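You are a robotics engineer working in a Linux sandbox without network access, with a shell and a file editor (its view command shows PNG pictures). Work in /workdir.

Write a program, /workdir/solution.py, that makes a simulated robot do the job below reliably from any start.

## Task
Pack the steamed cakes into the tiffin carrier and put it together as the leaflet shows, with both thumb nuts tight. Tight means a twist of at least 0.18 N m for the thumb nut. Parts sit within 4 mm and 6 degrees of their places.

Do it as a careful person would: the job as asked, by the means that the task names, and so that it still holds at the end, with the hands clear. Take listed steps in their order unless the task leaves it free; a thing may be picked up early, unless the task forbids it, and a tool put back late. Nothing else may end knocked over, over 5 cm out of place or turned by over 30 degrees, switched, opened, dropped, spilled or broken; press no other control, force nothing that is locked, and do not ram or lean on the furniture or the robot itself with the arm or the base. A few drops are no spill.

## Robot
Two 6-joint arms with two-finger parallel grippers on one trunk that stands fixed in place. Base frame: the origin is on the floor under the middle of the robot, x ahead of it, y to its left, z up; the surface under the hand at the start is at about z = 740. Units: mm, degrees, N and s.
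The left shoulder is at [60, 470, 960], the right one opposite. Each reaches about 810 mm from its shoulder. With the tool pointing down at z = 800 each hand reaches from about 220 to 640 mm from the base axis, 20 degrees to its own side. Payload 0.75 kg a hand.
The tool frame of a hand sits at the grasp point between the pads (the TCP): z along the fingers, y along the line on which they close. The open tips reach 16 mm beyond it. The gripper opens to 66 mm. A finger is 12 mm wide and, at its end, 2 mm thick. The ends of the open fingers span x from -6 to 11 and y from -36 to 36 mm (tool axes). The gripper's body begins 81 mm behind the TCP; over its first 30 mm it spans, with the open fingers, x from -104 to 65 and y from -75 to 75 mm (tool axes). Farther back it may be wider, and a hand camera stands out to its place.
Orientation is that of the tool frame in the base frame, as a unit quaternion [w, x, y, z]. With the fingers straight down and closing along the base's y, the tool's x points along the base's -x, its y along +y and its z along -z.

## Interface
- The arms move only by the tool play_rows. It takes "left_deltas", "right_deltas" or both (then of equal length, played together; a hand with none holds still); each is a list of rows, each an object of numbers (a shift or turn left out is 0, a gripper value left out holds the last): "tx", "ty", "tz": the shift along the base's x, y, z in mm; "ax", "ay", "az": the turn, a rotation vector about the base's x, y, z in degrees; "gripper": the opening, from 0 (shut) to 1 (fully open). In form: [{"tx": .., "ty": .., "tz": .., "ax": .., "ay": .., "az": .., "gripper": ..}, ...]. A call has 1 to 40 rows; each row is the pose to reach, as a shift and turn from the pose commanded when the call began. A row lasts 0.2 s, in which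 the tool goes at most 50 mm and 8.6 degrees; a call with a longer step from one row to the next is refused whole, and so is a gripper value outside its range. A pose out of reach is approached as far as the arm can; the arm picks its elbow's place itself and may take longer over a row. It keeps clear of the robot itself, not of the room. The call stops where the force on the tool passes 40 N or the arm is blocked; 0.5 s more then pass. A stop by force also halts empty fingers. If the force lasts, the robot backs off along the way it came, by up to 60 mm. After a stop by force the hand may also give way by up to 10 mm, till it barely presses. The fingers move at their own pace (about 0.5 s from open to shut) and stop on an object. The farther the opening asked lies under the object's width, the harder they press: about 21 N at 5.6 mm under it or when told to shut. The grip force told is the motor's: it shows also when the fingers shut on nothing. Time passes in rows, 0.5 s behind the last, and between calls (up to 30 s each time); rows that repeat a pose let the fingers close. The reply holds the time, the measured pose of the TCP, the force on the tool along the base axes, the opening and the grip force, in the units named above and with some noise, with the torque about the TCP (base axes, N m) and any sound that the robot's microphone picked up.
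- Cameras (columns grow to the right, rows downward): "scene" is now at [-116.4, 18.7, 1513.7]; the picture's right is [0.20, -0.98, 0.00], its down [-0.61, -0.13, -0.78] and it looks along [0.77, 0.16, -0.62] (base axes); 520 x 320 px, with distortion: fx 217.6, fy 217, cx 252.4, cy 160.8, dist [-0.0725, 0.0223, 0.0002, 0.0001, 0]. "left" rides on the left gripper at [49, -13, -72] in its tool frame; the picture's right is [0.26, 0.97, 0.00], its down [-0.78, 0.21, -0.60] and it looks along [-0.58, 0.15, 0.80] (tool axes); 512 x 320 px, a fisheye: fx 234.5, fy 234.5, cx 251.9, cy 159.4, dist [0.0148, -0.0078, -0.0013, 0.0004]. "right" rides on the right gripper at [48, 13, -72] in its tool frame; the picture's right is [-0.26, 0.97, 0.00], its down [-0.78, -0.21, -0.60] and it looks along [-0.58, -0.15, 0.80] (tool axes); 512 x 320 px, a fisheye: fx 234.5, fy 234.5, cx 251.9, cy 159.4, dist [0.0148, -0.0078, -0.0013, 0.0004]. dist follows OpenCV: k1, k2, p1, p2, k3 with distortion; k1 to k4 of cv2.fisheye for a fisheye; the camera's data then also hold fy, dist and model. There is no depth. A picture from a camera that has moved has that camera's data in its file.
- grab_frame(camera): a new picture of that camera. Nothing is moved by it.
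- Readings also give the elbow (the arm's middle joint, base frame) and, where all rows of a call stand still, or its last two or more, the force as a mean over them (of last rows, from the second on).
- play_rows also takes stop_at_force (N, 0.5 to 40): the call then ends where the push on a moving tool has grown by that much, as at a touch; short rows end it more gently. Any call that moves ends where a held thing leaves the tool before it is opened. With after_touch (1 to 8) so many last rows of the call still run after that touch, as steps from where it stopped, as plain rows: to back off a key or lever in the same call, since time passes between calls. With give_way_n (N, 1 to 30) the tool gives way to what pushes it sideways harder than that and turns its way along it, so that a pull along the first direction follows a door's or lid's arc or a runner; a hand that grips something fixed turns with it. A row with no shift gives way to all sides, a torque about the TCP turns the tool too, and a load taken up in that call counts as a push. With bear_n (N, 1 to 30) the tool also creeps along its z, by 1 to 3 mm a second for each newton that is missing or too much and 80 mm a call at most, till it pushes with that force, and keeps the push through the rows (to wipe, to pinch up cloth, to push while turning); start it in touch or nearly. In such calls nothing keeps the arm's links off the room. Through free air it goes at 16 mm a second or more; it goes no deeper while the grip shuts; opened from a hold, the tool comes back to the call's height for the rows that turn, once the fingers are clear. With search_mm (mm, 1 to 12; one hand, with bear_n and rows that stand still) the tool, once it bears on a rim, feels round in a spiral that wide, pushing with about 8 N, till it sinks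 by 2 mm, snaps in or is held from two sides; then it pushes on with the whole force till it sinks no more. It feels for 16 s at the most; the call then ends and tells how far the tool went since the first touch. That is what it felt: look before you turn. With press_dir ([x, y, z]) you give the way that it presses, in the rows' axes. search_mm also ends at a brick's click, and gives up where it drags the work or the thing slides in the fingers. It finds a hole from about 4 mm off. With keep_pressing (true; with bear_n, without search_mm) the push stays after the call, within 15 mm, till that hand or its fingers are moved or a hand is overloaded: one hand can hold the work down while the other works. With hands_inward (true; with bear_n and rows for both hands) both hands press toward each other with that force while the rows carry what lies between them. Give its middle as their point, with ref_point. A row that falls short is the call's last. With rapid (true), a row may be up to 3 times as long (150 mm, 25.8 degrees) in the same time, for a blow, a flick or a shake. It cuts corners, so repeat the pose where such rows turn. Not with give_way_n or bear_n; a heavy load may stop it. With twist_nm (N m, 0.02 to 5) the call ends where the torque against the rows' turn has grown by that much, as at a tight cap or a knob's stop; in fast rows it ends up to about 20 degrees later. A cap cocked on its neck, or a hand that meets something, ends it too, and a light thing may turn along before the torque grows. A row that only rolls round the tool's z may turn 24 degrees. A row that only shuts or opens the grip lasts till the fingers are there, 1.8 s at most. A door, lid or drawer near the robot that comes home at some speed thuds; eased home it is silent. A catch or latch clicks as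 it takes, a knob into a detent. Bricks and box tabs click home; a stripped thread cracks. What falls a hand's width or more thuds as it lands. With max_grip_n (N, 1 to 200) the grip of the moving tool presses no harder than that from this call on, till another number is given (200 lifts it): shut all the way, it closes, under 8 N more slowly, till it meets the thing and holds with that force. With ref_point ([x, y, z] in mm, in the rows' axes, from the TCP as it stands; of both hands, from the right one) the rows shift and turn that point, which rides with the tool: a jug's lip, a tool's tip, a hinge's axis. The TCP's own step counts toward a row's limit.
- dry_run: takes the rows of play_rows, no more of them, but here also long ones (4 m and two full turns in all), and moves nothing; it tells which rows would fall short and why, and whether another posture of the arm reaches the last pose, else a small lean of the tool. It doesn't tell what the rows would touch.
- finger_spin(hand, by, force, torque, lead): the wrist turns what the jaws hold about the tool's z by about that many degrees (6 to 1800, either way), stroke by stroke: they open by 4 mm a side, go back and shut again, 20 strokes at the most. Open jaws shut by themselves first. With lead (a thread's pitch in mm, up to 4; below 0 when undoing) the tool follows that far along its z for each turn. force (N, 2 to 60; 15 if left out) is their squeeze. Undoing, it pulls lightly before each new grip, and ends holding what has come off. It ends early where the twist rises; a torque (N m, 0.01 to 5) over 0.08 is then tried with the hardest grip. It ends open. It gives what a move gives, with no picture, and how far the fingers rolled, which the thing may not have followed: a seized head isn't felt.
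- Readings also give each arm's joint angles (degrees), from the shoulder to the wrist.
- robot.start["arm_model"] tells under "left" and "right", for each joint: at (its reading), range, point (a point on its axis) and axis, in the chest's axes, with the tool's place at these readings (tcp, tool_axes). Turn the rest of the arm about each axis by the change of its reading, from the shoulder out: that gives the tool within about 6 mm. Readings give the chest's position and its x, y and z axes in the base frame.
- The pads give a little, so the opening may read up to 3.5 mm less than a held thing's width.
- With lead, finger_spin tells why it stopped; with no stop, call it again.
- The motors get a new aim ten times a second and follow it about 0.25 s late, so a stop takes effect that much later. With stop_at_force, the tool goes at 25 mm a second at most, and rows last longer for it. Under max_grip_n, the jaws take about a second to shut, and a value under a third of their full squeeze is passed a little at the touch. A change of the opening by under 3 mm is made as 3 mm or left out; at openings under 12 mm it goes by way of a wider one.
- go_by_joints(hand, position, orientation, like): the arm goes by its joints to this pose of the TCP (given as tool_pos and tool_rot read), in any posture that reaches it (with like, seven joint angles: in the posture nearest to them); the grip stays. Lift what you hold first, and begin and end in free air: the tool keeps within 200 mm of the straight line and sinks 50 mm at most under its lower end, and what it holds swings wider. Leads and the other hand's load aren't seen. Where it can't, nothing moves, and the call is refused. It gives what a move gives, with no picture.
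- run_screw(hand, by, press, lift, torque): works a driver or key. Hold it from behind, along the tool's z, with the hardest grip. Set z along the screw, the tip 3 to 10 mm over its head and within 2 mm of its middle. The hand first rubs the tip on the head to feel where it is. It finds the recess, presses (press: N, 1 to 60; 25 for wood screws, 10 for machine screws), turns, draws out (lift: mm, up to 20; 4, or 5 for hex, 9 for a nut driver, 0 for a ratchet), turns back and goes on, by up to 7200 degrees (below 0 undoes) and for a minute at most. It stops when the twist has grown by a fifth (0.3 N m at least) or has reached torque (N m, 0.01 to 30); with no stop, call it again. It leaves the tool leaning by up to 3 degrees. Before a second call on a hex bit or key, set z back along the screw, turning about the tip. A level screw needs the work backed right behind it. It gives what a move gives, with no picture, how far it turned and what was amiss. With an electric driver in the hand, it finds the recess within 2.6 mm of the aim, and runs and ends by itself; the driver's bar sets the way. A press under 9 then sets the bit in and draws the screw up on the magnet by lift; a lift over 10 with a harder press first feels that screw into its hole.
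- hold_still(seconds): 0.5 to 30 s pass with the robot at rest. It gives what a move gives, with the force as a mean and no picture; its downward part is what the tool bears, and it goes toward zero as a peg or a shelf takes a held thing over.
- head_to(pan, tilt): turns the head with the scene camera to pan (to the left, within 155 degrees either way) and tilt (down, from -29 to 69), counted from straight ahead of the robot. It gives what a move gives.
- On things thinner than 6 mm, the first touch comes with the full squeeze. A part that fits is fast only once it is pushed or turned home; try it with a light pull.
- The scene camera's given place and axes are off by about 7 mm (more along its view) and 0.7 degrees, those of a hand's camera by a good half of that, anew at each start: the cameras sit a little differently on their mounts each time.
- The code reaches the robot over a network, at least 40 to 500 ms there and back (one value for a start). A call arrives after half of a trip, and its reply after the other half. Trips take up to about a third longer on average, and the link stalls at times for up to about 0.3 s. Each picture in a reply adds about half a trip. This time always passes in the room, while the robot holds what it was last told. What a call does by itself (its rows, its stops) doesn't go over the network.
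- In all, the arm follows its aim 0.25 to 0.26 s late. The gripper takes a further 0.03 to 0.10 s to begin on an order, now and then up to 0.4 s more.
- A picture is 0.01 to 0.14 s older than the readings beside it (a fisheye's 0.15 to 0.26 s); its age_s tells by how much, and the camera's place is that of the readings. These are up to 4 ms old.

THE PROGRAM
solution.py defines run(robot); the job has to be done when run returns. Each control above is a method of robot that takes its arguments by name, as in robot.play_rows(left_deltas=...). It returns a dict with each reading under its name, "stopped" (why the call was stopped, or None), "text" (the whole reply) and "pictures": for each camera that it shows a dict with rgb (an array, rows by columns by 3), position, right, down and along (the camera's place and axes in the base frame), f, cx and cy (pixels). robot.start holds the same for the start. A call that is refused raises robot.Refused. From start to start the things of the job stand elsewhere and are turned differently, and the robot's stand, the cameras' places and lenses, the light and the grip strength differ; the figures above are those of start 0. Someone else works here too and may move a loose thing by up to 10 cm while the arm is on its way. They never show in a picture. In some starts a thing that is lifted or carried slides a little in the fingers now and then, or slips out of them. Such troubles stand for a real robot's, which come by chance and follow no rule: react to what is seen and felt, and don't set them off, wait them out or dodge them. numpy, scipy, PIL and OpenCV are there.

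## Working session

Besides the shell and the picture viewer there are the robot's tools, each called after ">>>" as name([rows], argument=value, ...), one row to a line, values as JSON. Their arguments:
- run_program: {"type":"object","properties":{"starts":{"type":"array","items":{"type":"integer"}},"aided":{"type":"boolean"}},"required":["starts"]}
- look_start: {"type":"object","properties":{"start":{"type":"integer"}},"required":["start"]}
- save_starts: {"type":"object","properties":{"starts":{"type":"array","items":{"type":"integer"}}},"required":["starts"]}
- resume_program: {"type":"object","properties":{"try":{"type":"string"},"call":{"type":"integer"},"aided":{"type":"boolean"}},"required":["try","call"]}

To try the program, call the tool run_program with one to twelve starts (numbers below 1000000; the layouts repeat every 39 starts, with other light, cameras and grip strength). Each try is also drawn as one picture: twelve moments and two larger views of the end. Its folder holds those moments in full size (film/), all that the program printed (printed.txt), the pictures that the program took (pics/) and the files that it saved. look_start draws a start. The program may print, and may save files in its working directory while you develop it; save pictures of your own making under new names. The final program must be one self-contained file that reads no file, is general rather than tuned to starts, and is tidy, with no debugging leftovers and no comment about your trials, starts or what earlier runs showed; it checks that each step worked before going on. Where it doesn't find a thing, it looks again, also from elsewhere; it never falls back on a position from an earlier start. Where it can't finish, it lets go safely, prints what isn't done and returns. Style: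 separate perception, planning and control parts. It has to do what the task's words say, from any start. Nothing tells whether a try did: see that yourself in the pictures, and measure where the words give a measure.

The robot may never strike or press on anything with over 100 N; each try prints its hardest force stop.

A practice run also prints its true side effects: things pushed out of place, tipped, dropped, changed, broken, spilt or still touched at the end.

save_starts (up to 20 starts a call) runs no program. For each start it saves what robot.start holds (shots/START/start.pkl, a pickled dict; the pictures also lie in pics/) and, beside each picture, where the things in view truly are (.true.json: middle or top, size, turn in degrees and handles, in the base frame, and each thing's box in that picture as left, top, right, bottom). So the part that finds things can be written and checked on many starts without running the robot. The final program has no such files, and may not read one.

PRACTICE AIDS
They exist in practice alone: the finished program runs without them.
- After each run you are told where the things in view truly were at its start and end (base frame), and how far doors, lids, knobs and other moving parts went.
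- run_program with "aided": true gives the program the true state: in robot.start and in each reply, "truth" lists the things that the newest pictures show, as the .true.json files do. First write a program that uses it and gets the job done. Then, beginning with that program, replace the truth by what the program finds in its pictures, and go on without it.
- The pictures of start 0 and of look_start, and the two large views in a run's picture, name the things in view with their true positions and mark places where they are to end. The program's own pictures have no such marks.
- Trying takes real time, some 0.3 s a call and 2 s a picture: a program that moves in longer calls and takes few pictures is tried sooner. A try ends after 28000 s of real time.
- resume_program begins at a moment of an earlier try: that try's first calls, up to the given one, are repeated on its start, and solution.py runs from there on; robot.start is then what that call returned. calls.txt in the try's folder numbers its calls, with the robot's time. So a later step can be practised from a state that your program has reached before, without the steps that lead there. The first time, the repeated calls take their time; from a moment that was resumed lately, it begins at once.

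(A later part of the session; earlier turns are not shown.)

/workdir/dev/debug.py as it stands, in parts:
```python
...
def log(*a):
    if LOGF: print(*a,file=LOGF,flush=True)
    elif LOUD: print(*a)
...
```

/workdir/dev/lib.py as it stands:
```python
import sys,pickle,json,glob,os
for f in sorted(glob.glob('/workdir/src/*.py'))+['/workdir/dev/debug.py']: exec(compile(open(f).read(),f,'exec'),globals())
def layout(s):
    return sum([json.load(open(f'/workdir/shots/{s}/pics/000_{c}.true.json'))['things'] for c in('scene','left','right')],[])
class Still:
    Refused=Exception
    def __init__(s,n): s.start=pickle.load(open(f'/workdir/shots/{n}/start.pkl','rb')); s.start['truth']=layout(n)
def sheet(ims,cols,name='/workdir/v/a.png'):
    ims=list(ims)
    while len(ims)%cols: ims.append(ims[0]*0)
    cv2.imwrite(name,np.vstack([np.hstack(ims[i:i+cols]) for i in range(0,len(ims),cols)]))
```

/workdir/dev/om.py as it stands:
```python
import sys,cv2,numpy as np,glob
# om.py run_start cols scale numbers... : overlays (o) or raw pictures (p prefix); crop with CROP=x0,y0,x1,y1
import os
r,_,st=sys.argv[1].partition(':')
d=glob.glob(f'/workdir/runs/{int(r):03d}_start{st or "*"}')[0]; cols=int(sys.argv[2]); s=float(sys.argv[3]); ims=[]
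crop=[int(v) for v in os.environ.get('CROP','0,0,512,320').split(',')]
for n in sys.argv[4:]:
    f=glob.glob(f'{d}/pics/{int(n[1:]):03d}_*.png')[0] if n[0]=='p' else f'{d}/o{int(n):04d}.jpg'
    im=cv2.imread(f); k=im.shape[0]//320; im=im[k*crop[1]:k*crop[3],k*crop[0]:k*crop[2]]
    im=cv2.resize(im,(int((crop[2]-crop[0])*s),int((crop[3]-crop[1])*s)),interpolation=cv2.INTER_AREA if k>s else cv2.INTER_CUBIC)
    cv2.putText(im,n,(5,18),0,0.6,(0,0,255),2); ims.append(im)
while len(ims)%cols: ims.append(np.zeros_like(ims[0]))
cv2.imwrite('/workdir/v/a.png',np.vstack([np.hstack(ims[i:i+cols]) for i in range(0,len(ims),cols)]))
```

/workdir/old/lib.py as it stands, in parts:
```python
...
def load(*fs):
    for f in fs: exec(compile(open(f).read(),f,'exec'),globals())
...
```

```bash
cd /workdir && sed -n '/== put a green cake/,$p' runs/013_start7/log.txt | head -40; grep -v "in hand\|FOUND" runs/013_start21/log.txt | cut -c1-230 | grep -v "^  \[" | head -150
```

```text
== put a green cake in the green pan [43] t=76
  PLAN green cake [380.4 587.5 749. ] yaw -0.0 tilt 0.0 left pick -> seat [497.3 292.  786. ] yaw -69.4 tilt 11.6 cost 7.6 lean 11>22 (0.6s)
  [45] t=82 look 0.2s green cake 97 0.86 true[5 4 0] tilt 0/0; 
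   settled [ 0.9  1.7 -0.7  0.1  0.1  0.4]
   TAKE green cake True gap 38.5
  [51] t=92 look 0.1s green cake 53 0.43 true[3 3 1] tilt 1/1; 
     in hand [-2.9 -1.8 31. ] axis [ 10.   -1.4 -56.4] gap 34.0
  PLAN green cake [378.  586.3 777.6] yaw -75.2 tilt 1.1 left held -> seat [497.7 291.7 786. ] yaw -129.1 tilt 11.6 cost 12.6 lean 10>17 (0.1s)
  -- fit [51]
  [53] t=98 look 0.5s frame 605 0.48 true[6 4 0] tilt 0/0 dyaw 1; green cake 53 0.51 true[5 5 2] tilt 11/13; 
     in hand [-2.7 -2.1 30.8] axis [  9.8  -1.6 -56.4] gap 34.0
  [55] t=100 look 0.6s frame 608 0.49 true[6 4 0] tilt 0/0 dyaw 1; green cake 54 0.46 true[4 5 2] tilt 12/13; 
     in hand [-2.8 -2.2 30.9] axis [  9.8  -1.6 -56.4] gap 34.0
  [57] t=102 look 0.7s frame 553 0.35 true[6 4 0] tilt 0/0 dyaw 1; green cake 55 0.38 true[4 5 2] tilt 12/13; 
     in hand [-2.7 -2.2 30.9] axis [  9.9  -1.7 -56.4] gap 34.0
   settled [ 0.9 -0.  -0.1 -0.2  0.2  0.1]
  [61] t=109 look 0.6s frame 690 0.40 true[6 4 0] tilt 0/0 dyaw 1; green cake 103 0.69 true[6 5 4] tilt 17/0; 
  [63] t=113 look 0.2s frame 759 0.51 true[6 4 0] tilt 0/0 dyaw 1; green cake 73 0.82 true[6 6 3] tilt 16/0; 
   SITS green cake False off [  1.6   3.  -12.4] tilt 4.8 true[6 6 3] tilt 16/0
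PRINT Trying again: the green cake does not sit right
  PLAN none green cake
PRINT Trying again: no hand can move the green cake
  PLAN none green cake
PRINT Trying again: no hand can move the green cake
  PLAN none green cake
PRINT Trying again: no hand can move the green cake
  PLAN none green cake
PRINT Trying again: no hand can move the green cake
  PLAN none green cake
PRINT Trying again: no hand can move the green cake
  PLAN none green cake
PRINT Trying again: no hand can move the green cake
  PLAN none green cake
PRINT Trying again: no hand can move the green cake
  PLAN none green cake
PRINT Trying again: no hand can move the green cake
  PLAN none green cake
PRINT Trying again: no hand can move the green cake
  PLAN none green cake
PRINT Trying again: no hand can move the green cake
== find the things [0] t=0
== put the green pan on the frame [8] t=21
  PLAN green pan [582.6 519.1 749. ] yaw -91.6 tilt 0.0 left pick -> seat [551.3 301.6 765. ] yaw 88.4 tilt 0.0 cost 3.1 lean 30>30 (0.1s)
   settled [-1.1  0.2  0.4 -0.  -0.   0. ]
   TAKE green pan True gap 4.4
  PLAN green pan [579.1 522.6 775.1] yaw -89.6 tilt 0.5 left held -> seat [551.2 301.3 765. ] yaw -91.5 tilt 0.0 cost 0.9 lean 30>30 (0.0s)
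  -- fit [15]
   settled [-0.6  0.1 -0.5  0.   0.3  0.3]
   THREAD green pan short -1.4 miss [-0.4 -0.  -1.8  0.1 -0.  -0. ] rel [  0.   -0.4 130.1] yaw -0.0 tilt 0.1 F [5.3, -2.9, 0.1]
   SITS green pan True off [-1.3  0.3  0.6] tilt 0.3 true[ 2 -3  1] tilt 0/0 dyaw -1
== bring the frame within reach [28] t=57
  SITE [550.4 346.9 749. ] yaw -91.7 tilt 0.0 move [ 0. 45. -0.] reach [494.7 527.1] blockers [] (0.0s)
   settled [-0.7  0.7  0.4  0.1  0.2  0.2]
   TAKE green pan True gap 4.6
  SITE [548.5 339.9 749. ] yaw -91.7 tilt 0.0 move [ 0.  0. -0.] reach [493.6 528. ] blockers [] (0.0s)
== put a green cake in the green pan [40] t=72
  PLAN green cake [403.2 705.7 749. ] yaw 0.0 tilt 0.0 left pick -> seat [549.6 367.4 769.9] yaw -61.5 tilt 0.3 cost 6.9 lean 22>22 (0.6s)
   settled [ 0.3  1.6  0.3 -0.1  0.   0.4]
   TAKE green cake True gap 36.6
  PLAN green cake [403.4 706.3 778.4] yaw 0.1 tilt 0.7 left held -> seat [550.  367.3 769.9] yaw -71.6 tilt 0.3 cost 6.0 lean 22>22 (0.1s)
  -- fit [47]
   settled [-0.2  0.8 -0.8  0.6  0.2 -0. ]
   SITS green cake True off [-0.1  1.2  0.1] tilt 0.7 true[ 2 -2  1] tilt 1/0
== put a green cake in the green pan [57] t=105
  PLAN green cake [485.9 -61.7 749. ] yaw 0.0 tilt 0.0 right pick -> park [415.8 -44.3 749. ] yaw 30.0 tilt 0.0 cost 7.1 lean 22>22 (0.3s)
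   settled [ 0.7 -0.8 -0.2 -0.1  0.  -0.2]
   TAKE green cake True gap 38.4
  PLAN green cake [486.4 -59.9 778.8] yaw 44.8 tilt 0.2 right held -> park [416.8 -43.5 749. ] yaw 60.0 tilt 0.0 cost 6.7 lean 23>22 (0.0s)
  PLAN green cake [417.3 -43.2 749. ] yaw 59.9 tilt 0.0 left pick -> seat [548.8 314.8 770.1] yaw 118.5 tilt 0.2 cost 7.5 lean 22>22 (0.5s)
   settled [-0.6  0.3  0.9 -0.1 -0.1  0.1]
   TAKE green cake True gap 36.6
  PLAN green cake [416.  -43.5 777.4] yaw 165.2 tilt 1.7 left held -> seat [548.8 314.9 770.1] yaw 118.4 tilt 0.2 cost 5.0 lean 21>22 (0.1s)
  -- fit [79]
   settled [ 0.5  0.1  0.3  0.2 -0.2  0.1]
   SITS green cake True off [-0.8 -0.1 -0.2] tilt 0.5 true[ 2 -2  1] tilt 0/0
== put the yellow pan on the frame [92] t=172
  PLAN yellow pan [570.9  84.3 749. ] yaw -92.0 tilt 0.0 left pick -> seat [549.4 341.1 815. ] yaw 88.4 tilt 0.0 cost 3.8 lean 30>30 (0.0s)
   settled [-1.2  1.  -0.9  0.1  0.1  0.1]
   TAKE yellow pan True gap 3.2
  PLAN yellow pan [567.2  89.1 776.6] yaw -90.1 tilt 1.1 left held -> seat [549.3 340.4 815. ] yaw -91.5 tilt 0.0 cost 1.9 lean 30>30 (0.0s)
  -- fit [100]
   settled [ 0.5 -0.2  0.4  0.   0.1 -0.1]
   THREAD yellow pan short 0.9 miss [-1.1  1.   0.5  0.1 -0.4  0.1] rel [ -1.2  -0.8 132.7] yaw 0.1 tilt 0.4 F [-2.1, 1.5, -1.1]
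   SITS yellow pan True off [-0.8 -0.1  0.7] tilt 0.3 true[ 2 -2  1] tilt 0/0 dyaw -0
== put a brown cake in the yellow pan [113] t=213
  PLAN brown cake [521.1 712.4 749. ] yaw -0.0 tilt 0.0 left pick -> seat [549.7 369.1 819.8] yaw 88.9 tilt 0.3 cost 4.3 lean 0>0 (0.5s)
   settled [-0.2 -1.2 -0.6  0.   0.1  0.1]
   TAKE brown cake True gap 37.9
  PLAN brown cake [522.8 713.4 778.8] yaw -60.0 tilt 0.6 left held -> seat [549.9 368.8 819.8] yaw 78.8 tilt 0.3 cost 5.7 lean 1>0 (0.1s)
  -- fit [120]
   settled [-1.  -0.4 -0.6  0.1  0.2  0. ]
   SITS brown cake True off [ 0.5  1.1 -0.5] tilt 0.6 true[ 2 -2  0] tilt 1/0
== put a brown cake in the yellow pan [131] t=247
  PLAN brown cake [570.  -44.3 749. ] yaw -0.0 tilt 0.0 right pick -> park [498.1   4.7 749. ] yaw 60.0 tilt 0.0 cost 10.0 lean 33>33 (0.0s)
   settled [-0.  -0.3 -3.4  0.2  0.   0. ]
   TAKE brown cake True gap 34.9
  PLAN brown cake [570.3 -40.3 777.8] yaw 44.9 tilt 1.5 right held -> park [499.1   5.5 749. ] yaw 60.0 tilt 0.0 cost 8.6 lean 32>32 (0.1s)
  PLAN brown cake [502.2   5.6 749. ] yaw 60.0 tilt 0.0 left pick -> seat [547.7 316.9 819.9] yaw -71.3 tilt 0.3 cost 6.9 lean 22>22 (0.4s)
   settled [ 1.4 -0.2  1.6 -0.1 -0.3  0.2]
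   TAKE brown cake True gap 36.6
  PLAN brown cake [503.8   5.9 775.9] yaw -45.1 tilt 1.8 left held -> seat [547.7 316.8 819.9] yaw -71.3 tilt 0.3 cost 2.8 lean 23>24 (0.1s)
  -- fit [153]
   settled [-0.6 -0.2  0.8 -0.3  0.4  0.1]
   SITS brown cake False off [-0.4  1.   6. ] tilt 3.5 true[ 4 -5  2] tilt 3/22
PRINT Trying again: the brown cake does not sit right
  PLAN brown cake [548.5 317.2 826. ] yaw -71.3 tilt 3.4 left pick -> seat [547.6 316.7 819.9] yaw -101.4 tilt 0.4 cost 8.1 lean 8>11 (0.4s)
   settled [-0.5 -0.1  0.1  0.   0.2 -0.2]
   TAKE brown cake True gap 35.0
  PLAN brown cake [553.9 308.2 849.2] yaw -90.1 tilt 5.3 left held -> seat [548.  316.7 819.9] yaw -101.2 tilt 0.3 cost 1.3 lean 6>2 (0.1s)
  -- fit [169]
   settled [ 0.8 -0.1 -1.9 -0.4 -0.1 -0. ]
   SITS brown cake False off [-2.3 -1.   5.3] tilt 6.8 true[ 3 -5  1] tilt 7/26
PRINT Trying again: the brown cake does not sit right
  PLAN brown cake [547.3 319.2 825.2] yaw -101.3 tilt 6.7 left pick -> seat [548.3 316.9 819.9] yaw -101.2 tilt 0.3 cost 8.7 lean 5>11 (0.5s)
   settled [ 0.6 -0.7  2.8 -0.3 -0.4 -0. ]
   TAKE brown cake True gap 36.4
  PLAN brown cake [547.9 319.9 850.7] yaw -90.6 tilt 13.7 left held -> seat [548.8 317.1 819.9] yaw -80.8 tilt 0.3 cost 3.1 lean 18>17 (0.1s)
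  -- fit [185]
   settled [-0.8 -0.7  2.4  0.2  0.1 -0.1]
   SITS brown cake False off [-5.2 -2.9 -6.3] tilt 5.0 true[  0   3 -10] tilt 5/25
PRINT Trying again: the brown cake does not sit right
  PLAN brown cake [545.9 322.2 813.6] yaw -81.1 tilt 5.2 left pick -> seat [548.8 317.  820. ] yaw -90.9 tilt 0.2 cost 11.2 lean 5>0 (0.6s)
PRINT Trying again: the brown cake is not where it was
  PLAN brown cake [549.4 317.5 820. ] yaw 0.0 tilt 0.0 left pick -> seat [548.4 317.  820. ] yaw -101.1 tilt 0.2 cost 7.5 lean 11>11 (0.6s)
PRINT Trying again: the brown cake is not where it was
  PLAN brown cake [549.2 317.2 820. ] yaw -0.0 tilt 0.0 left pick -> seat [548.4 316.8 820. ] yaw -101.2 tilt 0.2 cost 7.5 lean 11>11 (0.5s)
PRINT Trying again: the brown cake is not where it was
  PLAN brown cake [544.9 323.  825.8] yaw -59.7 tilt 18.2 left pick -> seat [548.5 316.9 820. ] yaw -71.2 tilt 0.2 cost 11.6 lean 7>22 (0.6s)
   settled [ 1.1  0.8  0.8  0.1 -0.3  0.1]
   TAKE brown cake True gap 35.4
  PLAN brown cake [545.3 324.1 851.4] yaw -76.7 tilt 22.3 left held -> seat [548.2 316.7 820.1] yaw -71.3 tilt 0.2 cost 3.6 lean 23>25 (0.1s)
  -- fit [214]
   settled [-0.4 -0.5  0.4 -0.2  0.2  0.1]
   SITS brown cake True off [ 0.6  0.2 -0.7] tilt 0.8 true[ 3 -1  0] tilt 1/0
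== put the pink pan on the frame [224] t=418
  PLAN pink pan [374.7 525.9 749. ] yaw -102.1 tilt 0.0 left pick -> seat [548.9 343.1 865. ] yaw 88.5 tilt 0.0 cost 1.4 lean 30>30 (0.1s)
   settled [ 0.3 -1.  -0.9 -0.1 -0.3 -0. ]
   TAKE pink pan True gap 3.2
  PLAN pink pan [373.4 523.7 779.4] yaw -101.0 tilt 1.6 left held -> seat [548.5 342.9 865. ] yaw 88.6 tilt 0.0 cost 1.1 lean 30>30 (0.0s)
  -- fit [230]
   settled [-0.8  0.1  0.4 -0.1  0.1  0. ]
   THREAD pink pan short 0.9 miss [-1.3 -0.3  0.9  0.1 -0.4  0.3] rel [  0.1  -0.8 133.1] yaw -179.7 tilt 0.4 F [-1.5, 1.7, -1.4]
   SITS pink pan True off [-0.8 -0.5  0.8] tilt 0.4 true[2 0 1] tilt 0/0 dyaw 1
== put a pink cake in the pink pan [244] t=454
  PLAN pink cake [597.3 702.  749. ] yaw 0.0 tilt 0.0 left pick -> seat [547.5 317.1 869.8] yaw 98.5 tilt 0.4 cost 4.3 lean 11>11 (0.4s)
   settled [ 0.1  0.   0.8  0.2 -0.  -0.1]
   TAKE pink cake True gap 36.7
  PLAN pink cake [597.8 701.4 776.4] yaw -120.0 tilt 0.7 left held -> seat [547.5 316.9 869.8] yaw 88.5 tilt 0.4 cost 3.7 lean 10>11 (0.1s)
  -- fit [250]
   settled [ 0.1 -0.4 -0.5  0.1  0.   0.2]
   SITS pink cake True off [-0.3 -0.1 -0.4] tilt 0.3 true[1 0 0] tilt 0/0
== put a pink cake in the pink pan [262] t=487
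  PLAN pink cake [346.4 -68.7 749. ] yaw 0.0 tilt 0.0 left pick -> seat [548.6 371.1 869.9] yaw -71.5 tilt 0.3 cost 5.0 lean 22>22 (0.3s)
   settled [-0.1 -0.5  1.  -0.  -0.1  0.2]
   TAKE pink cake True gap 35.0
  PLAN pink cake [347.1 -68.6 774.8] yaw 89.9 tilt 2.3 left held -> seat [548.6 371.  869.9] yaw -81.5 tilt 0.3 cost 3.5 lean 22>24 (0.1s)
  -- fit [268]
   settled [-0.8  0.6  1.1  0.2  0.  -0.1]
   SITS pink cake True off [-0.2  1.1 -0.2] tilt 1.0 true[2 0 1] tilt 1/0
== put the cover on [279] t=520
  PLAN cover [390.2  95.8 749. ] yaw -70.0 tilt 0.0 left pick -> seat [549.1 342.9 915. ] yaw -91.2 tilt 0.0 cost 3.0 lean 0>0 (0.1s)
   settled [0.2 1.6 1.7 0.2 0.  0.2]
   TAKE cover True gap 20.7
  PLAN cover [389.3  97.  778. ] yaw -69.9 tilt 0.4 left held -> seat [549.1 343.  915. ] yaw 88.7 tilt 0.0 cost 1.3 lean 0>0 (0.0s)
  -- fit [285]
   settled [ 1.3 -1.2  0.2 -0.  -0.1 -0.1]
   THREAD cover short 2.7 miss [ 1.   0.5  2.6 -0.4 -0.1  0.1] rel [ -0.3   1.1 180.6] yaw -179.9 tilt 0.5 F [3.5, -0.8, 0.9]
   SITS cover True off [-0.1  0.6  0. ] tilt 0.2 true[ 2 -1  0] tilt 0/0 dyaw -0
== put the handle on [299] t=554
  PLAN handle [438.7 307.4 749. ] yaw -91.3 tilt 0.0 left pick -> seat [549.3 343.1 919. ] yaw 89.0 tilt 0.0 cost 4.3 lean 42>42 (0.1s)
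   settled [ 1.1  0.4 -0.8 -0.2 -0.2  0.1]
   TAKE handle True gap 17.0
  PLAN handle [438.3 307.3 778.5] yaw -91.0 tilt 0.4 left held -> seat [549.  343.3 919. ] yaw 88.8 tilt 0.0 cost 2.3 lean 42>42 (0.0s)
  -- fit [305]
   settled [-1.7  0.1 -0.6 -0.1  0.2 -0.2]
   THREAD handle short 1.1 miss [-0.9  1.3  0.8 -0.2 -0.2  0.4] rel [ -1.1  -0.7 178.9] yaw -179.6 tilt 0.3 F [-5.2, 0.0, -2.1]
   SITS handle True off [-0.7  0.9  0.5] tilt 0.4 true[2 0 0] tilt 0/0 dyaw -0
== screw a thumb nut on tight [320] t=590
  PLAN nut [359.8 371.2 749. ] yaw 0.0 tilt 0.0 left pick -> seat [551.  419.2 923. ] yaw 88.6 tilt 0.0 cost 6.0 lean 0>0 (0.1s)
   settled [ 0.4  0.1 -0.5  0.2  0.2  0.3]
   TAKE nut True gap 24.8
  PLAN nut [358.7 372.6 776.8] yaw -45.0 tilt 0.4 left held -> seat [550.8 418.9 923. ] yaw 88.5 tilt 0.0 cost 3.7 lean 1>1 (0.0s)
  -- fit [326]
   settled [-0.  -0.4  1.1 -0.  -0.3  0.2]
   THREAD nut short 5.7 miss [ 1.5  0.6  5.4  0.  -0.5  0.2] rel [-76.7   1.6 187.4] yaw -179.8 tilt 0.5 F [-5.1, 0.9, 1.9]
   settled [ 0.8  0.6 -0.1  0.3 -0.1 -0.1]
   THREAD nut short -0.8 miss [-0.5  0.  -1.3 -0.3  0.1  0. ] rel [-75.9  -0.5 180.7] yaw -180.0 tilt 0.4 F [3.5, 0.3, -0.1]
  -- screw [340]
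   settled [-0.1  0.9  0.8  0.2 -0.3 -0.7]
   STROKE 160 nut [ 0.4 -0.5  7.1] q6 -151.3 T [-0.03, -0.11, 0.1] F [3.1, -1.1, 1.0] gap 25.3 frame [548.9 343.1 749. ] yaw -91.7 tilt 0.0 None
```

View /workdir/runs/013_start21/film.png

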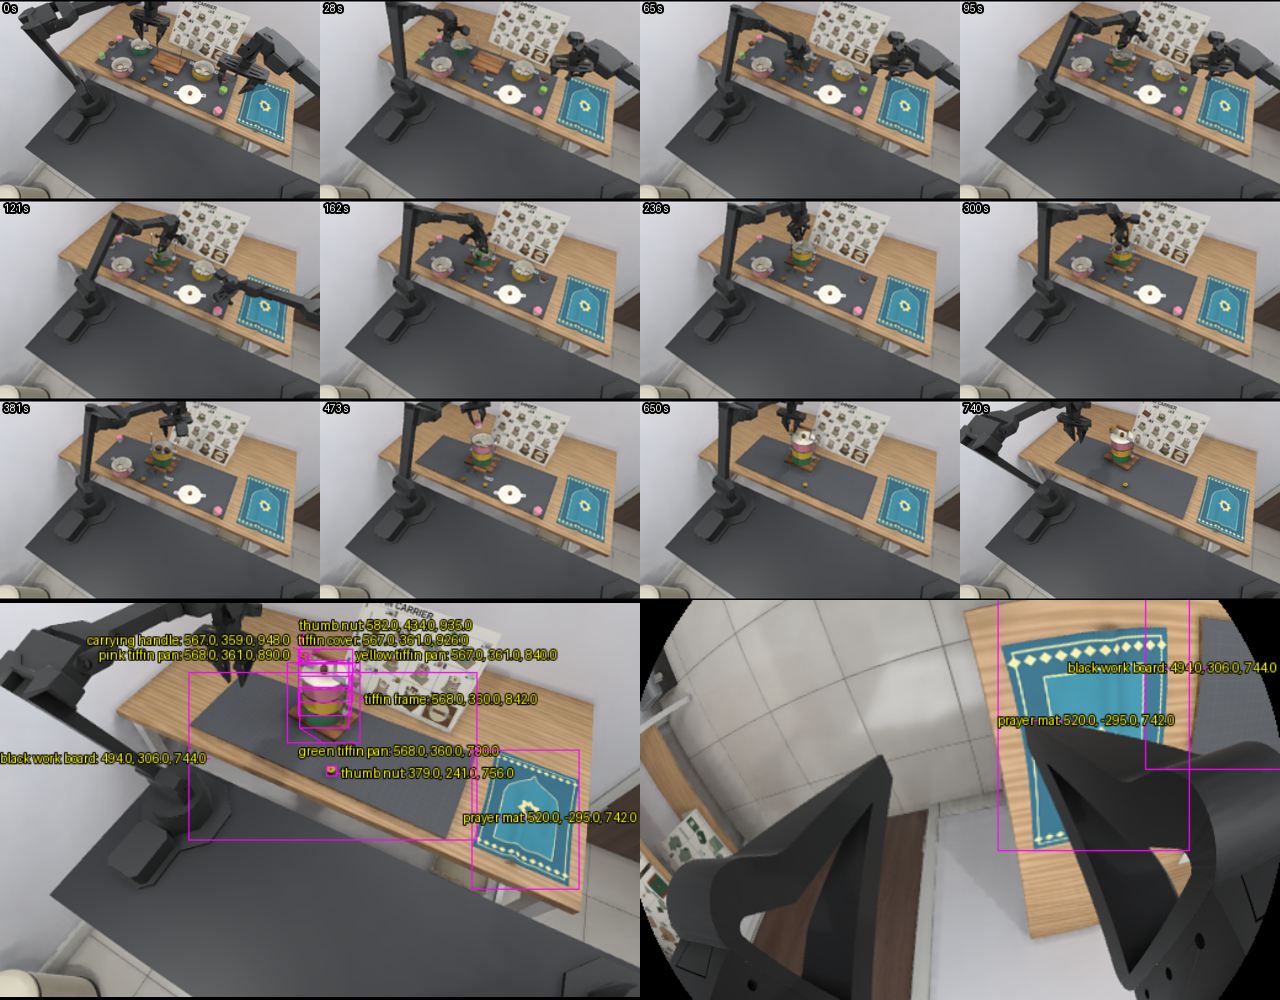

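```bash
cd /workdir && sed -n '/-- screw \[340/,$p' runs/013_start21/log.txt | cut -c1-250 | head -24;  sed -n '/== bring/,/== put a green/p' runs/013_start7/log.txt | cut -c1-250; ls runs/013_start21 | tail -42 | tr '\n' ' '; cd dev; python3 om.py 13:21 3 1.25 287 289 295 307 309 315 330 339 341
```

```text
  -- screw [340]
  [341] t=624 look 0.3s frame 226 0.66 true[2 0 0] tilt 0/0 dyaw -1; nut 94 0.70 true[2 0 2] tilt 0/0; 
   settled [-0.1  0.9  0.8  0.2 -0.3 -0.7]
   STROKE 160 nut [ 0.4 -0.5  7.1] q6 -151.3 T [-0.03, -0.11, 0.1] F [3.1, -1.1, 1.0] gap 25.3 frame [548.9 343.1 749. ] yaw -91.7 tilt 0.0 None
  [348] t=635 look 0.5s frame 678 0.65 true[2 0 0] tilt 0/0 dyaw -1; nut 90 0.87 true[2 0 0] tilt 0/0; 
   settled [-0.7 -3.2  3.1 -0.1 -0.4  0.5]
   STROKE 160 nut [ 0.5 -0.5  5.6] q6 -149.8 T [-0.02, -0.3, 0.12] F [6.0, 0.6, 1.7] gap 23.0 frame [548.9 343.1 749. ] yaw -91.7 tilt 0.0 None
  [355] t=647 look 0.4s frame 673 0.53 true[ 1 -2  0] tilt 0/0 dyaw 1; nut 102 0.93 true[-1 -3  0] tilt 0/0; 
   settled [-1.1 -3.2  2.1 -0.2 -0.   0.3]
  [359] stopped: stopped in row 1 (left hand): the held thing left the tool; the commanded pose is now the measured one
   STROKE 160 nut [ 0.3 -0.3  4.5] q6 -149.5 T [-0.08, 0.1, 0.12] F [-2.8, 3.4, 0.0] gap 0.0 frame [550.2 343.5 749. ] yaw -91.9 tilt 0.0 None
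  [362] t=659 look 0.6s frame 773 0.56 true[ 2 -1  0] tilt 0/0 dyaw -0; nut 62 0.84 true[2 0 1] tilt 0/0; 
   settled [-0.4 -0.8  2.4 -0.1  0.   0.4]
   STROKE 150 nut [ 0.4 -0.3  5.9] q6 -150.0 T [0.02, -0.25, 0.16] F [0.6, 1.0, 0.3] gap 23.0 frame [564.6 345.2 749. ] yaw -99.5 tilt 0.0 None
  [369] t=671 look 0.5s frame 700 0.58 true[ 2 -3  0] tilt 0/0 dyaw -0; nut 83 0.88 true[ 2 -3  0] tilt 0/0; 
   settled [ 0.9 -2.5  2.2 -0.2 -0.2  0.5]
   STROKE 150 nut [ 0.6 -0.1  4.7] q6 -149.7 T [0.02, 0.02, 0.13] F [13.1, 2.8, 2.4] gap 19.0 frame [564.2 347.4 749. ] yaw -99.2 tilt 0.0 None
  [376] t=683 look 0.9s frame 716 0.63 true[ 1 -1  0] tilt 0/0 dyaw -1; nut 81 0.90 true[ 1 -1  0] tilt 0/0; 
   settled [-1.3 -7.2  1.2 -0.4 -0.1 -0.1]
  [381] stopped: stopped in row 4 (left hand): the held thing left the tool; the commanded pose is now the measured one
   STROKE 150 nut [ 0.5 -0.3  4.5] q6 -84.9 T [0.06, 0.11, -0.01] F [7.0, -0.7, 2.1] gap 0.0 frame [563.3 357.  749. ] yaw -98.6 tilt 0.0 stopped in row 4 (left hand): the held thing left the tool; the commanded pose is now the measured one
  [383] t=695 look 0.9s frame 737 0.53 true[ 2 -2  0] tilt 0/0 dyaw 0; nut 99 0.83 true[ 2 -2  1] tilt 0/0; 
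   settled [ 1.   0.5 -1.7 -0.2 -0.2  0.7]
  [388] stopped: stopped in row 3 (left hand): the torque grew by the amount asked; the commanded pose is now the measured one
== bring the frame within reach [29] t=59
  SITE [506.  264.7 749. ] yaw -89.7 tilt 0.0 move [ 0. 75. -0.] reach [464.  527.6] blockers [] (0.0s)
  [31] t=60 look 0.2s green pan 672 0.93 true[7 4 1] tilt 0/0 dyaw 1; 
   settled [ 0.8 -0.8  0.7 -0.3  0.   0.1]
   TAKE green pan True gap 4.6
  [35] t=67 look 0.3s frame 112 0.79 true[5 4 0] tilt 0/0 dyaw -1; green pan 570 0.92 true[6 4 1] tilt 1/1 dyaw -0; 
     in hand [-19.9  59.2  39.7] axis [ 27.8   1.3 -50.1] gap 4.5
  [37] t=69 look 0.2s frame 119 0.82 true[6 4 0] tilt 0/0 dyaw 1; green pan 576 0.92 true[6 4 1] tilt 0/1 dyaw -0; 
     in hand [-19.6  59.1  40.1] axis [ 27.6   1.5 -50.2] gap 4.5
  [39] t=71 look 0.2s frame 120 0.81 true[6 4 0] tilt 0/0 dyaw 1; green pan 579 0.92 true[6 4 1] tilt 0/1 dyaw 0; 
     in hand [-19.4  59.1  40.4] axis [ 27.4   1.7 -50.3] gap 4.5
  [43] t=76 look 0.4s frame 148 0.61 true[5 4 0] tilt 0/0 dyaw 1; green pan 529 0.81 true[7 4 1] tilt 12/12 dyaw 0; 
  SITE [504.4 258.8 749. ] yaw -89.5 tilt 0.0 move [ 0.  0. -0.] reach [463.9 529.7] blockers [] (0.0s)
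== put a green cake in the green pan [43] t=76
o0314.jpg o0316.jpg o0320.jpg o0322.jpg o0326.jpg o0328.jpg o0330.jpg o0333.jpg o0335.jpg o0339.jpg o0341.jpg o0348.jpg o0355.jpg o0362.jpg o0369.jpg o0376.jpg o0383.jpg o0390.jpg o0391.jpg o0392.jpg o0393.jpg o0394.jpg o0395.jpg o0396.jpg o0397.jpg o0398.jpg o0399.jpg o0400.jpg o0401.jpg o0402.jpg o0403.jpg o0404.jpg o0405.jpg o0406.jpg o0407.jpg o0408.jpg o0409.jpg o0410.jpg o0411.jpg pics printed.txt solution.py [ WARN:0@0.032] global loadsave.cpp:275 findDecoder imread_('/workdir/runs/013_start21/o0307.jpg'): can't open/read file: check file path/integrity
Traceback (most recent call last):
  File "/workdir/dev/om.py", line 9, in <module>
    im=cv2.imread(f); k=im.shape[0]//320; im=im[k*crop[1]:k*crop[3],k*crop[0]:k*crop[2]]
                        ^^^^^^^^
AttributeError: 'NoneType' object has no attribute 'shape'
```

```bash
cd /workdir; ls runs/013_start21/o*.jpg | sed 's/.*o0*//;s/.jpg//' | tr '\n' ' '; ls runs/013_start21 | grep ck | tr '\n' ' '; cd dev; python3 om.py 13:21 3 1.25 289 295 310 316 330 339 341 348 355
```

```text
 2 4 6 8 11 15 17 19 22 24 28 30 34 36 40 42 47 49 51 53 57 59 64 66 71 74 79 82 84 86 92 95 100 102 104 107 109 113 115 120 122 124 126 131 133 138 140 145 148 153 155 157 159 163 165 169 171 173 175 179 181 185 187 189 191 195 197 199 201 203 205 207 209 214 216 218 220 224 226 230 233 235 238 240 244 246 250 253 255 257 262 264 268 271 273 275 279 281 285 287 289 293 295 299 301 305 308 310 314 316 320 322 326 328 330 333 335 339 341 348 355 362 369 376 383 390 391 392 393 394 395 396 397 398 399 400 401 402 403 404 405 406 407 408 409 410 411 ck0.pkl ck100.pkl ck113.pkl ck120.pkl ck131.pkl ck15.pkl ck153.pkl ck169.pkl ck185.pkl ck214.pkl ck224.pkl ck230.pkl ck244.pkl ck250.pkl ck262.pkl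 ck268.pkl ck279.pkl ck28.pkl ck285.pkl ck299.pkl ck305.pkl ck320.pkl ck326.pkl ck340.pkl ck390.pkl ck391.pkl ck392.pkl ck393.pkl ck394.pkl ck395.pkl ck396.pkl ck397.pkl ck398.pkl ck399.pkl ck40.pkl ck400.pkl ck401.pkl ck402.pkl ck403.pkl ck404.pkl ck405.pkl ck406.pkl ck407.pkl ck408.pkl ck409.pkl ck410.pkl ck47.pkl ck57.pkl ck79.pkl ck8.pkl ck92.pkl 
```

View /workdir/v/a.png

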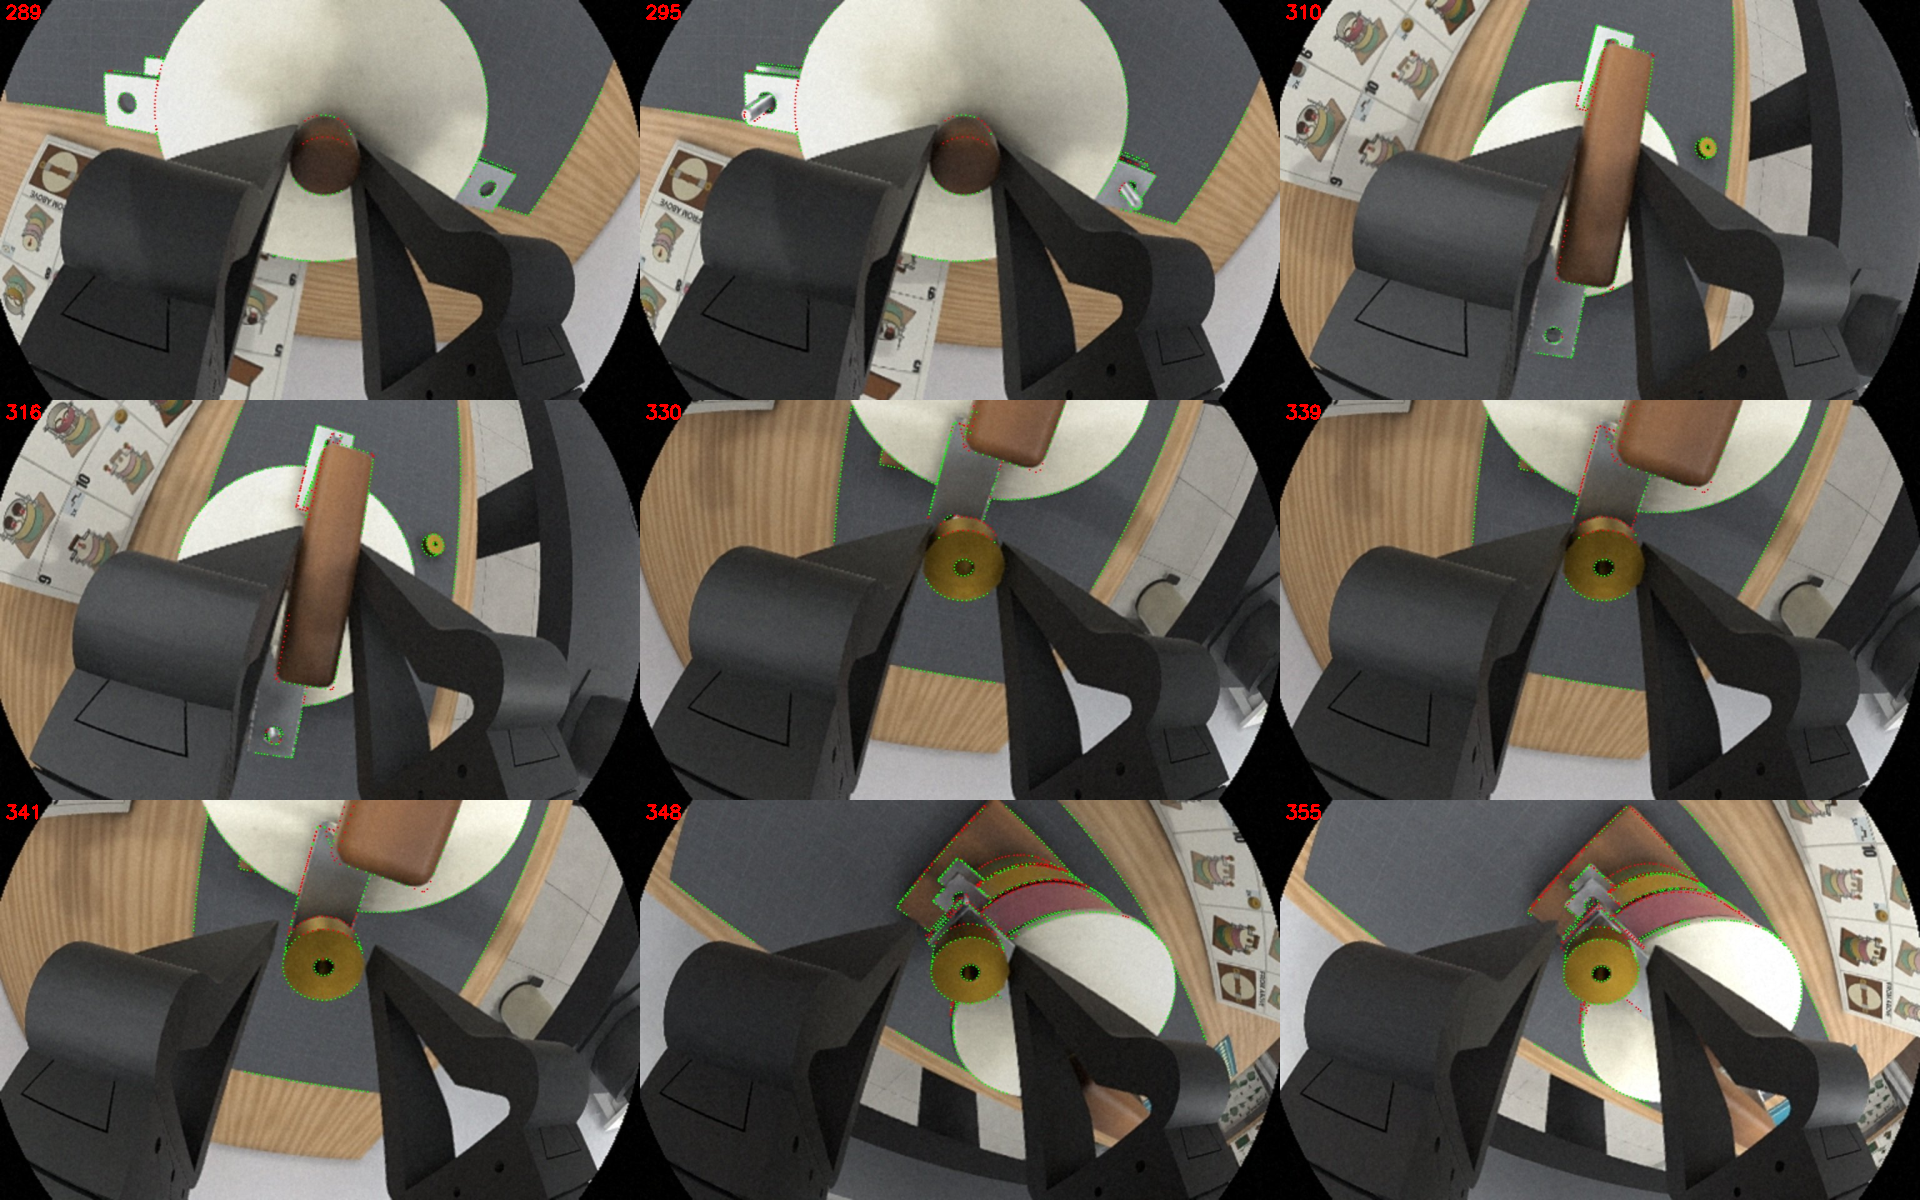

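```bash
cd /workdir/dev; cat > tr.py <<'EOF'
from lib import *
np.set_printoptions(precision=2)
# tr.py rundir first last [offset]: call by call
d=pickle.load(open(glob.glob(f'../runs/{sys.argv[1]}')[0]+'/log.pkl','rb')); off=int(sys.argv[4]) if len(sys.argv)>4 else 0
for i,(k,a,r) in enumerate(d['log'],1+off):
    if int(sys.argv[2])<=i<=int(sys.argv[3]) and k!='grab_frame':
        rows=a.get('left_deltas') or [{}]; last=np.array([rows[-1].get(c,0) for c in('tx','ty','tz','ax','ay','az')])
        print(i,k[:6],len(rows),last.round(1),rows[-1].get('gripper',''),{x:v for x,v in a.items() if 'deltas' not in x} or '','->',np.array(r['left_tool_pos']),np.delete(r['left_joint angles'],2),'F',np.array(r['left_ft_force']),'T',np.array(r['left_torque']),r['left_finger_gap'],(r['stopped'] or '')[27:60])
EOF
python3 tr.py 013_start21 336 389 | cut -c1-260
```

```text
336 play_r 3 [-1.9 -0.4 -3.  -0.   0.5 -0.3]   -> [549.5 420.3 958.3] [ 5.  28.4 68.8  1.9 83.  93. ] F [-3.8  0.  -1.4] T [ 0.06 -0.07  0.06] 24.7 
337 play_r 3 [ 0.   0.3  0.5  0.  -0.  -0.1]   -> [550.6 421.8 959.2] [ 5.  28.4 68.5  1.6 83.1 92.6] F [ 3.5 -1.2  0.3] T [ 0.04  0.1  -0.03] 24.7 
338 play_r 7 [ -0.1  -0.1 -10.1  -0.1   0.1   0.1]   -> [548.8 420.9 948.5] [ 5.  28.6 70.3  1.9 81.4 92.6] F [ 3.5  0.3 -0.1] T [0.1  0.11 0.05] 24.7 
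340 play_r 2 [0 0 0 0 0 0] 0.5151515151515151 {'max_grip_n': 200} -> [548.8 420.9 948.6] [ 5.  28.6 70.4  2.  81.4 92.6] F [ 2.6 -0.4 -0.5] T [0.05 0.   0.05] 33.7 
342 play_r 4 [  0.    0.    0.    2.2  -2.9 -83.9]   -> [551.1 420.9 948.3] [ 4.9 28.6 70.4  1.9 80.7  9.9] F [ 7.5 -0.9  1.3] T [-0.04  0.29  0.3 ] 33.8 
343 play_r 3 [-0.3 -1.3  0.6  0.9  0.2 -1.9]   -> [549.1 421.2 948.9] [ 5.3 28.6 70.2  0.9 81.5  7.7] F [ 5.5 -0.8  1.1] T [0.02 0.11 0.08] 33.7 
344 play_r 3 [ 0.  -0.7  0.3 -0.   0.1  0.3]   -> [549.  420.6 950.4] [ 5.5 28.6 69.9  0.8 81.8  7.9] F [ 2.2  0.5 -0.3] T [ 0.    0.07 -0.05] 33.7 
345 play_r 2 [0 0 0 0 0 0] 0.0 {'max_grip_n': 12} -> [548.9 419.8 950.6] [ 5.5 28.6 69.9  1.  81.8  7.9] F [ 4.7 -1.6  1.5] T [ 0.05  0.13 -0.02] 25.3 
346 play_r 7 [   0.     0.     0.     3.7   -2.9 -159.9]  {'twist_nm': 0.15} -> [548.5 419.6 950.1] [   5.6   28.5   70.3    0.8   81.4 -151.3] F [ 3.1 -1.1  1. ] T [-0.03 -0.11  0.1 ] 25.3 
347 play_r 2 [0 0 0 0 0 0] 0.5151515151515151 {'max_grip_n': 200} -> [548.7 423.  950.4] [   5.1   28.4   70.3    1.    81.4 -151.7] F [ 0.2  0.5 -0.7] T [0.02 0.   0.04] 34.3 
349 play_r 7 [  0.    0.    0.   -3.7   2.9 160.3]   -> [547.7 416.9 951. ] [ 5.8 28.4 70.2  1.1 81.7  7. ] F [-0.4 -0.7  3.8] T [-0.08 -0.25 -0.31] 34.5 
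350 play_r 3 [-0.  -0.5 -1.4 -0.1  0.2  1.7]   -> [547.1 416.4 951.5] [ 5.9 28.5 69.9  1.  82.2  9.5] F [-2.9  0.3  2.6] T [-0.16 -0.31 -0.25] 34.3 
351 play_r 3 [ 0.7  1.3 -1.1  0.  -0.  -0.2]   -> [548.4 416.2 951.6] [ 5.9 28.5 69.9  0.9 81.9  9.5] F [-0.3 -1.4  4.2] T [-0.19 -0.29 -0.18] 34.3 
352 play_r 2 [0 0 0 0 0 0] 0.0 {'max_grip_n': 12} -> [549.3 421.4 950.9] [ 5.3 28.6 69.9  0.9 81.7  9.5] F [-4.2  0.3  0. ] T [-0.06 -0.15 -0.01] 23.5 
353 play_r 7 [   0.     0.     0.     3.6   -3.  -159.9]  {'twist_nm': 0.15} -> [555.3 424.8 951.7] [   4.9   28.5   69.9    0.7   80.  -149.8] F [6.  0.6 1.7] T [-0.02 -0.3   0.12] 23.0 
354 play_r 2 [0 0 0 0 0 0] 0.5151515151515151 {'max_grip_n': 200} -> [555.8 424.3 951.6] [   4.9   28.5   69.9    0.9   80.  -149.8] F [0.4 0.  0. ] T [ 0.06 -0.06  0.04] 34.0 
356 play_r 7 [  0.    0.    0.   -3.6   2.9 158.3]   -> [547.9 416.7 951.8] [ 5.8 28.5 69.9  1.1 82.1  6.9] F [-5.9 -0.9  2.3] T [-0.06 -0.35 -0.36] 34.2 
357 play_r 3 [ 1.   1.6 -2.5 -0.1  0.   2. ]   -> [549.3 416.3 949.1] [ 5.8 28.8 69.9  1.2 81.6  9.2] F [-2.2 -0.7  4.3] T [-0.09 -0.12 -0.25] 33.8 
358 play_r 3 [ 0.2  1.5 -0.7  0.1  0.  -0.1]   -> [548.7 416.6 949.2] [ 5.8 28.8 69.9  1.2 81.8  9.2] F [-5.7 -1.3  2.4] T [-0.13 -0.32 -0.19] 34.0 
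359 play_r 2 [0 0 0 0 0 0] 0.0 {'max_grip_n': 12} -> [547.1 424.3 946.5] [ 5.  28.8 70.5  0.9 81.8  9.5] F [ 3.9 -1.2  5.1] T [ 0.04 -0.06  0.06] 0.0 ): the held thing left the tool; 
360 play_r 7 [   0.     0.     0.     1.9   -2.7 -160. ]  {'twist_nm': 0.15} -> [547.1 435.8 946.6] [   3.9   28.8   70.5    0.2   82.  -149.5] F [-2.8  3.4  0. ] T [-0.08  0.1   0.12] 0.0 
361 play_r 2 [0 0 0 0 0 0] 0.5151515151515151 {'max_grip_n': 200} -> [547.9 446.3 947. ] [   2.9   28.7   70.5   -0.3   82.  -150. ] F [-1.3  5.2  1.8] T [0.05 0.15 0.14] 33.2 
363 play_r 7 [  0.    0.    0.   -1.7   2.5 148.7]   -> [547.6 422.6 948.4] [ 5.2 28.6 70.4  1.  81.7 -2.8] F [-2.1 -1.2 -0.4] T [ 0.03 -0.01 -0.13] 34.0 
364 play_r 6 [27.9 -3.3  4.3 -0.1 -0.6  1.4]   -> [573.5 419.9 951. ] [ 5.1 34.6 59.6  1.1 86.6 -1. ] F [-12.7   1.9  -2.3] T [ 0.07 -0.25 -0.28] 34.2 
365 play_r 3 [ 0.7  0.3 -1.   0.1 -0.1 -0.1]   -> [574.7 420.1 951. ] [ 5.1 34.7 59.5  1.1 86.3 -0.9] F [-9.1  0.5 -0.8] T [-0.08 -0.31 -0.17] 34.0 
366 play_r 2 [0 0 0 0 0 0] 0.0 {'max_grip_n': 12} -> [577.1 422.4 952. ] [ 4.9 34.8 59.1  0.9 86.1 -0.6] F [2.2 0.5 3.7] T [-0.08  0.17 -0.03] 23.6 
367 play_r 7 [   0.     0.     0.     3.5   -3.  -149.9]  {'twist_nm': 0.15} -> [581.3 427.6 952. ] [   4.3   34.8   59.1    0.8   85.  -150. ] F [0.6 1.  0.3] T [ 0.02 -0.25  0.16] 23.0 
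368 play_r 2 [0 0 0 0 0 0] 0.5151515151515151 {'max_grip_n': 200} -> [578.4 423.6 951.6] [   4.8   34.9   59.1    0.8   85.8 -150. ] F [ 0.6 -0.6  0.9] T [ 0.01 -0.07  0.09] 33.8 
370 play_r 7 [  0.    0.    0.   -3.4   2.9 149.1]   -> [575.3 419.3 950. ] [ 5.1 34.9 59.4  1.2 86.2 -2.6] F [-9.   1.3  0.9] T [-0.13 -0.35 -0.28] 34.0 
371 play_r 3 [-0.6  0.8 -1.8  0.1  0.1  1.5]   -> [576.1 418.9 950. ] [ 5.3 34.8 59.6  0.9 85.8 -0.4] F [ 3.2 -0.7  4.4] T [-0.25 -0.17 -0.25] 34.0 
372 play_r 3 [-0.7  1.  -0.7  0.   0.2 -0.2]   -> [575.3 419.  949.9] [ 5.3 34.8 59.6  1.  86.  -0.4] F [ 5.1 -1.   4.1] T [-0.14 -0.12 -0.1 ] 33.8 
373 play_r 2 [0 0 0 0 0 0] 0.0 {'max_grip_n': 12} -> [575.7 428.  948.2] [ 4.4 34.7 60.   0.7 85.7 -0.3] F [-3.1  1.2 -0.8] T [ 0.05  0.02 -0.09] 19.2 
374 play_r 7 [   0.     0.     0.     3.5   -2.8 -149.9]  {'twist_nm': 0.15} -> [581.6 438.5 948.3] [   3.4   34.6   60.3    0.2   83.9 -149.7] F [13.1  2.8  2.4] T [0.02 0.02 0.13] 19.0 
375 play_r 2 [0 0 0 0 0 0] 0.5151515151515151 {'max_grip_n': 200} -> [578.1 430.8 946.4] [   4.1   34.5   60.7    0.6   84.2 -150.1] F [8.9 1.  1.9] T [ 0.09 -0.06  0.07] 34.2 
377 play_r 7 [  0.    0.    0.   -3.4   2.8 148.9]   -> [574.6 425.4 949.8] [ 4.7 34.5 60.1  0.5 85.9 -2.2] F [-8.3  1.9  1.7] T [-0.04 -0.38 -0.39] 34.9 
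378 play_r 3 [-2.  12.1 -1.2  0.   0.   2.3]   -> [571.7 424.9 949.2] [ 4.6 33.9 61.3  1.3 85.3 -0.7] F [-1.1 -2.2  4.2] T [-0.14 -0.22 -0.23] 34.3 
379 play_r 3 [ 0.3  3.3 -0.5  0.2  0.   0.1]   -> [571.4 425.2 948.5] [ 4.5 33.8 61.5  1.3 85.2 -0.8] F [-5.6 -2.4  3.7] T [-0.21 -0.4  -0.27] 34.5 
380 play_r 2 [0 0 0 0 0 0] 0.0 {'max_grip_n': 12} -> [571.7 435.5 947.1] [ 3.6 33.8 61.9  0.7 84.9 -0.5] F [-5.5  0.1  1.5] T [ 0.04 -0.06 -0.03] 20.1 
381 play_r 7 [   0.     0.     0.     3.5   -3.  -149.9]  {'twist_nm': 0.15} -> [578.1 453.4 946.1] [  1.8  33.7  62.1   0.   83.1 -84.9] F [ 7.  -0.7  2.1] T [ 0.06  0.11 -0.01] 0.0 ): the held thing left the tool; 
382 play_r 2 [0 0 0 0 0 0] 0.5151515151515151 {'max_grip_n': 200} -> [577.9 453.4 946.1] [  1.8  33.7  62.1   0.1  83.1 -84.9] F [0.  0.5 0.6] T [0.05 0.08 0.01] 34.0 
384 play_r 4 [ 0.   0.   0.  -4.4  0.1 83.5]   -> [574.9 451.  946.5] [ 1.9 33.2 63.   0.6 82.9 -2. ] F [0.8 0.  4.2] T [-0.13 -0.08 -0.26] 34.2 
385 play_r 6 [  3.9 -19.7   1.3  -0.9   1.7  -1.1]   -> [580.8 435.1 946.3] [ 3.3 36.  58.1  1.3 86.4 -0.8] F [-5.   1.3 -0.5] T [-0.01 -0.04 -0.06] 34.0 
386 play_r 3 [ 0.5 -0.5  0.4  0.2  0.  -0.3]   -> [583.2 434.6 945.5] [ 3.4 36.5 57.5  1.2 86.4 -0.8] F [ 5.5 -0.3  0.4] T [-0.02 -0.08  0.06] 33.8 
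387 play_r 2 [0 0 0 0 0 0] 0.0 {'max_grip_n': 12} -> [583.1 435.  945.5] [ 3.4 36.5 57.5  1.1 86.4 -0.8] F [9.1 0.5 2.4] T [-0.04  0.12 -0.07] 25.3 
388 play_r 7 [   0.     0.     0.     3.7   -3.  -149.9]  {'twist_nm': 0.15} -> [582.3 435.4 946.7] [  3.   36.3  57.6   2.1  86.5 -30.2] F [-2.6 -0.5  0.1] T [-0.01 -0.03 -0.1 ] 24.1 ): the torque grew by the amount 
389 play_r 2 [0 0 0 0 0 0] 0.5151515151515151 {'max_grip_n': 200} -> [583.7 438.7 947.3] [  2.7  36.2  57.5   1.9  86.3 -29.8] F [3.5 0.6 1.5] T [-0.05  0.11 -0.03] 33.8 
```

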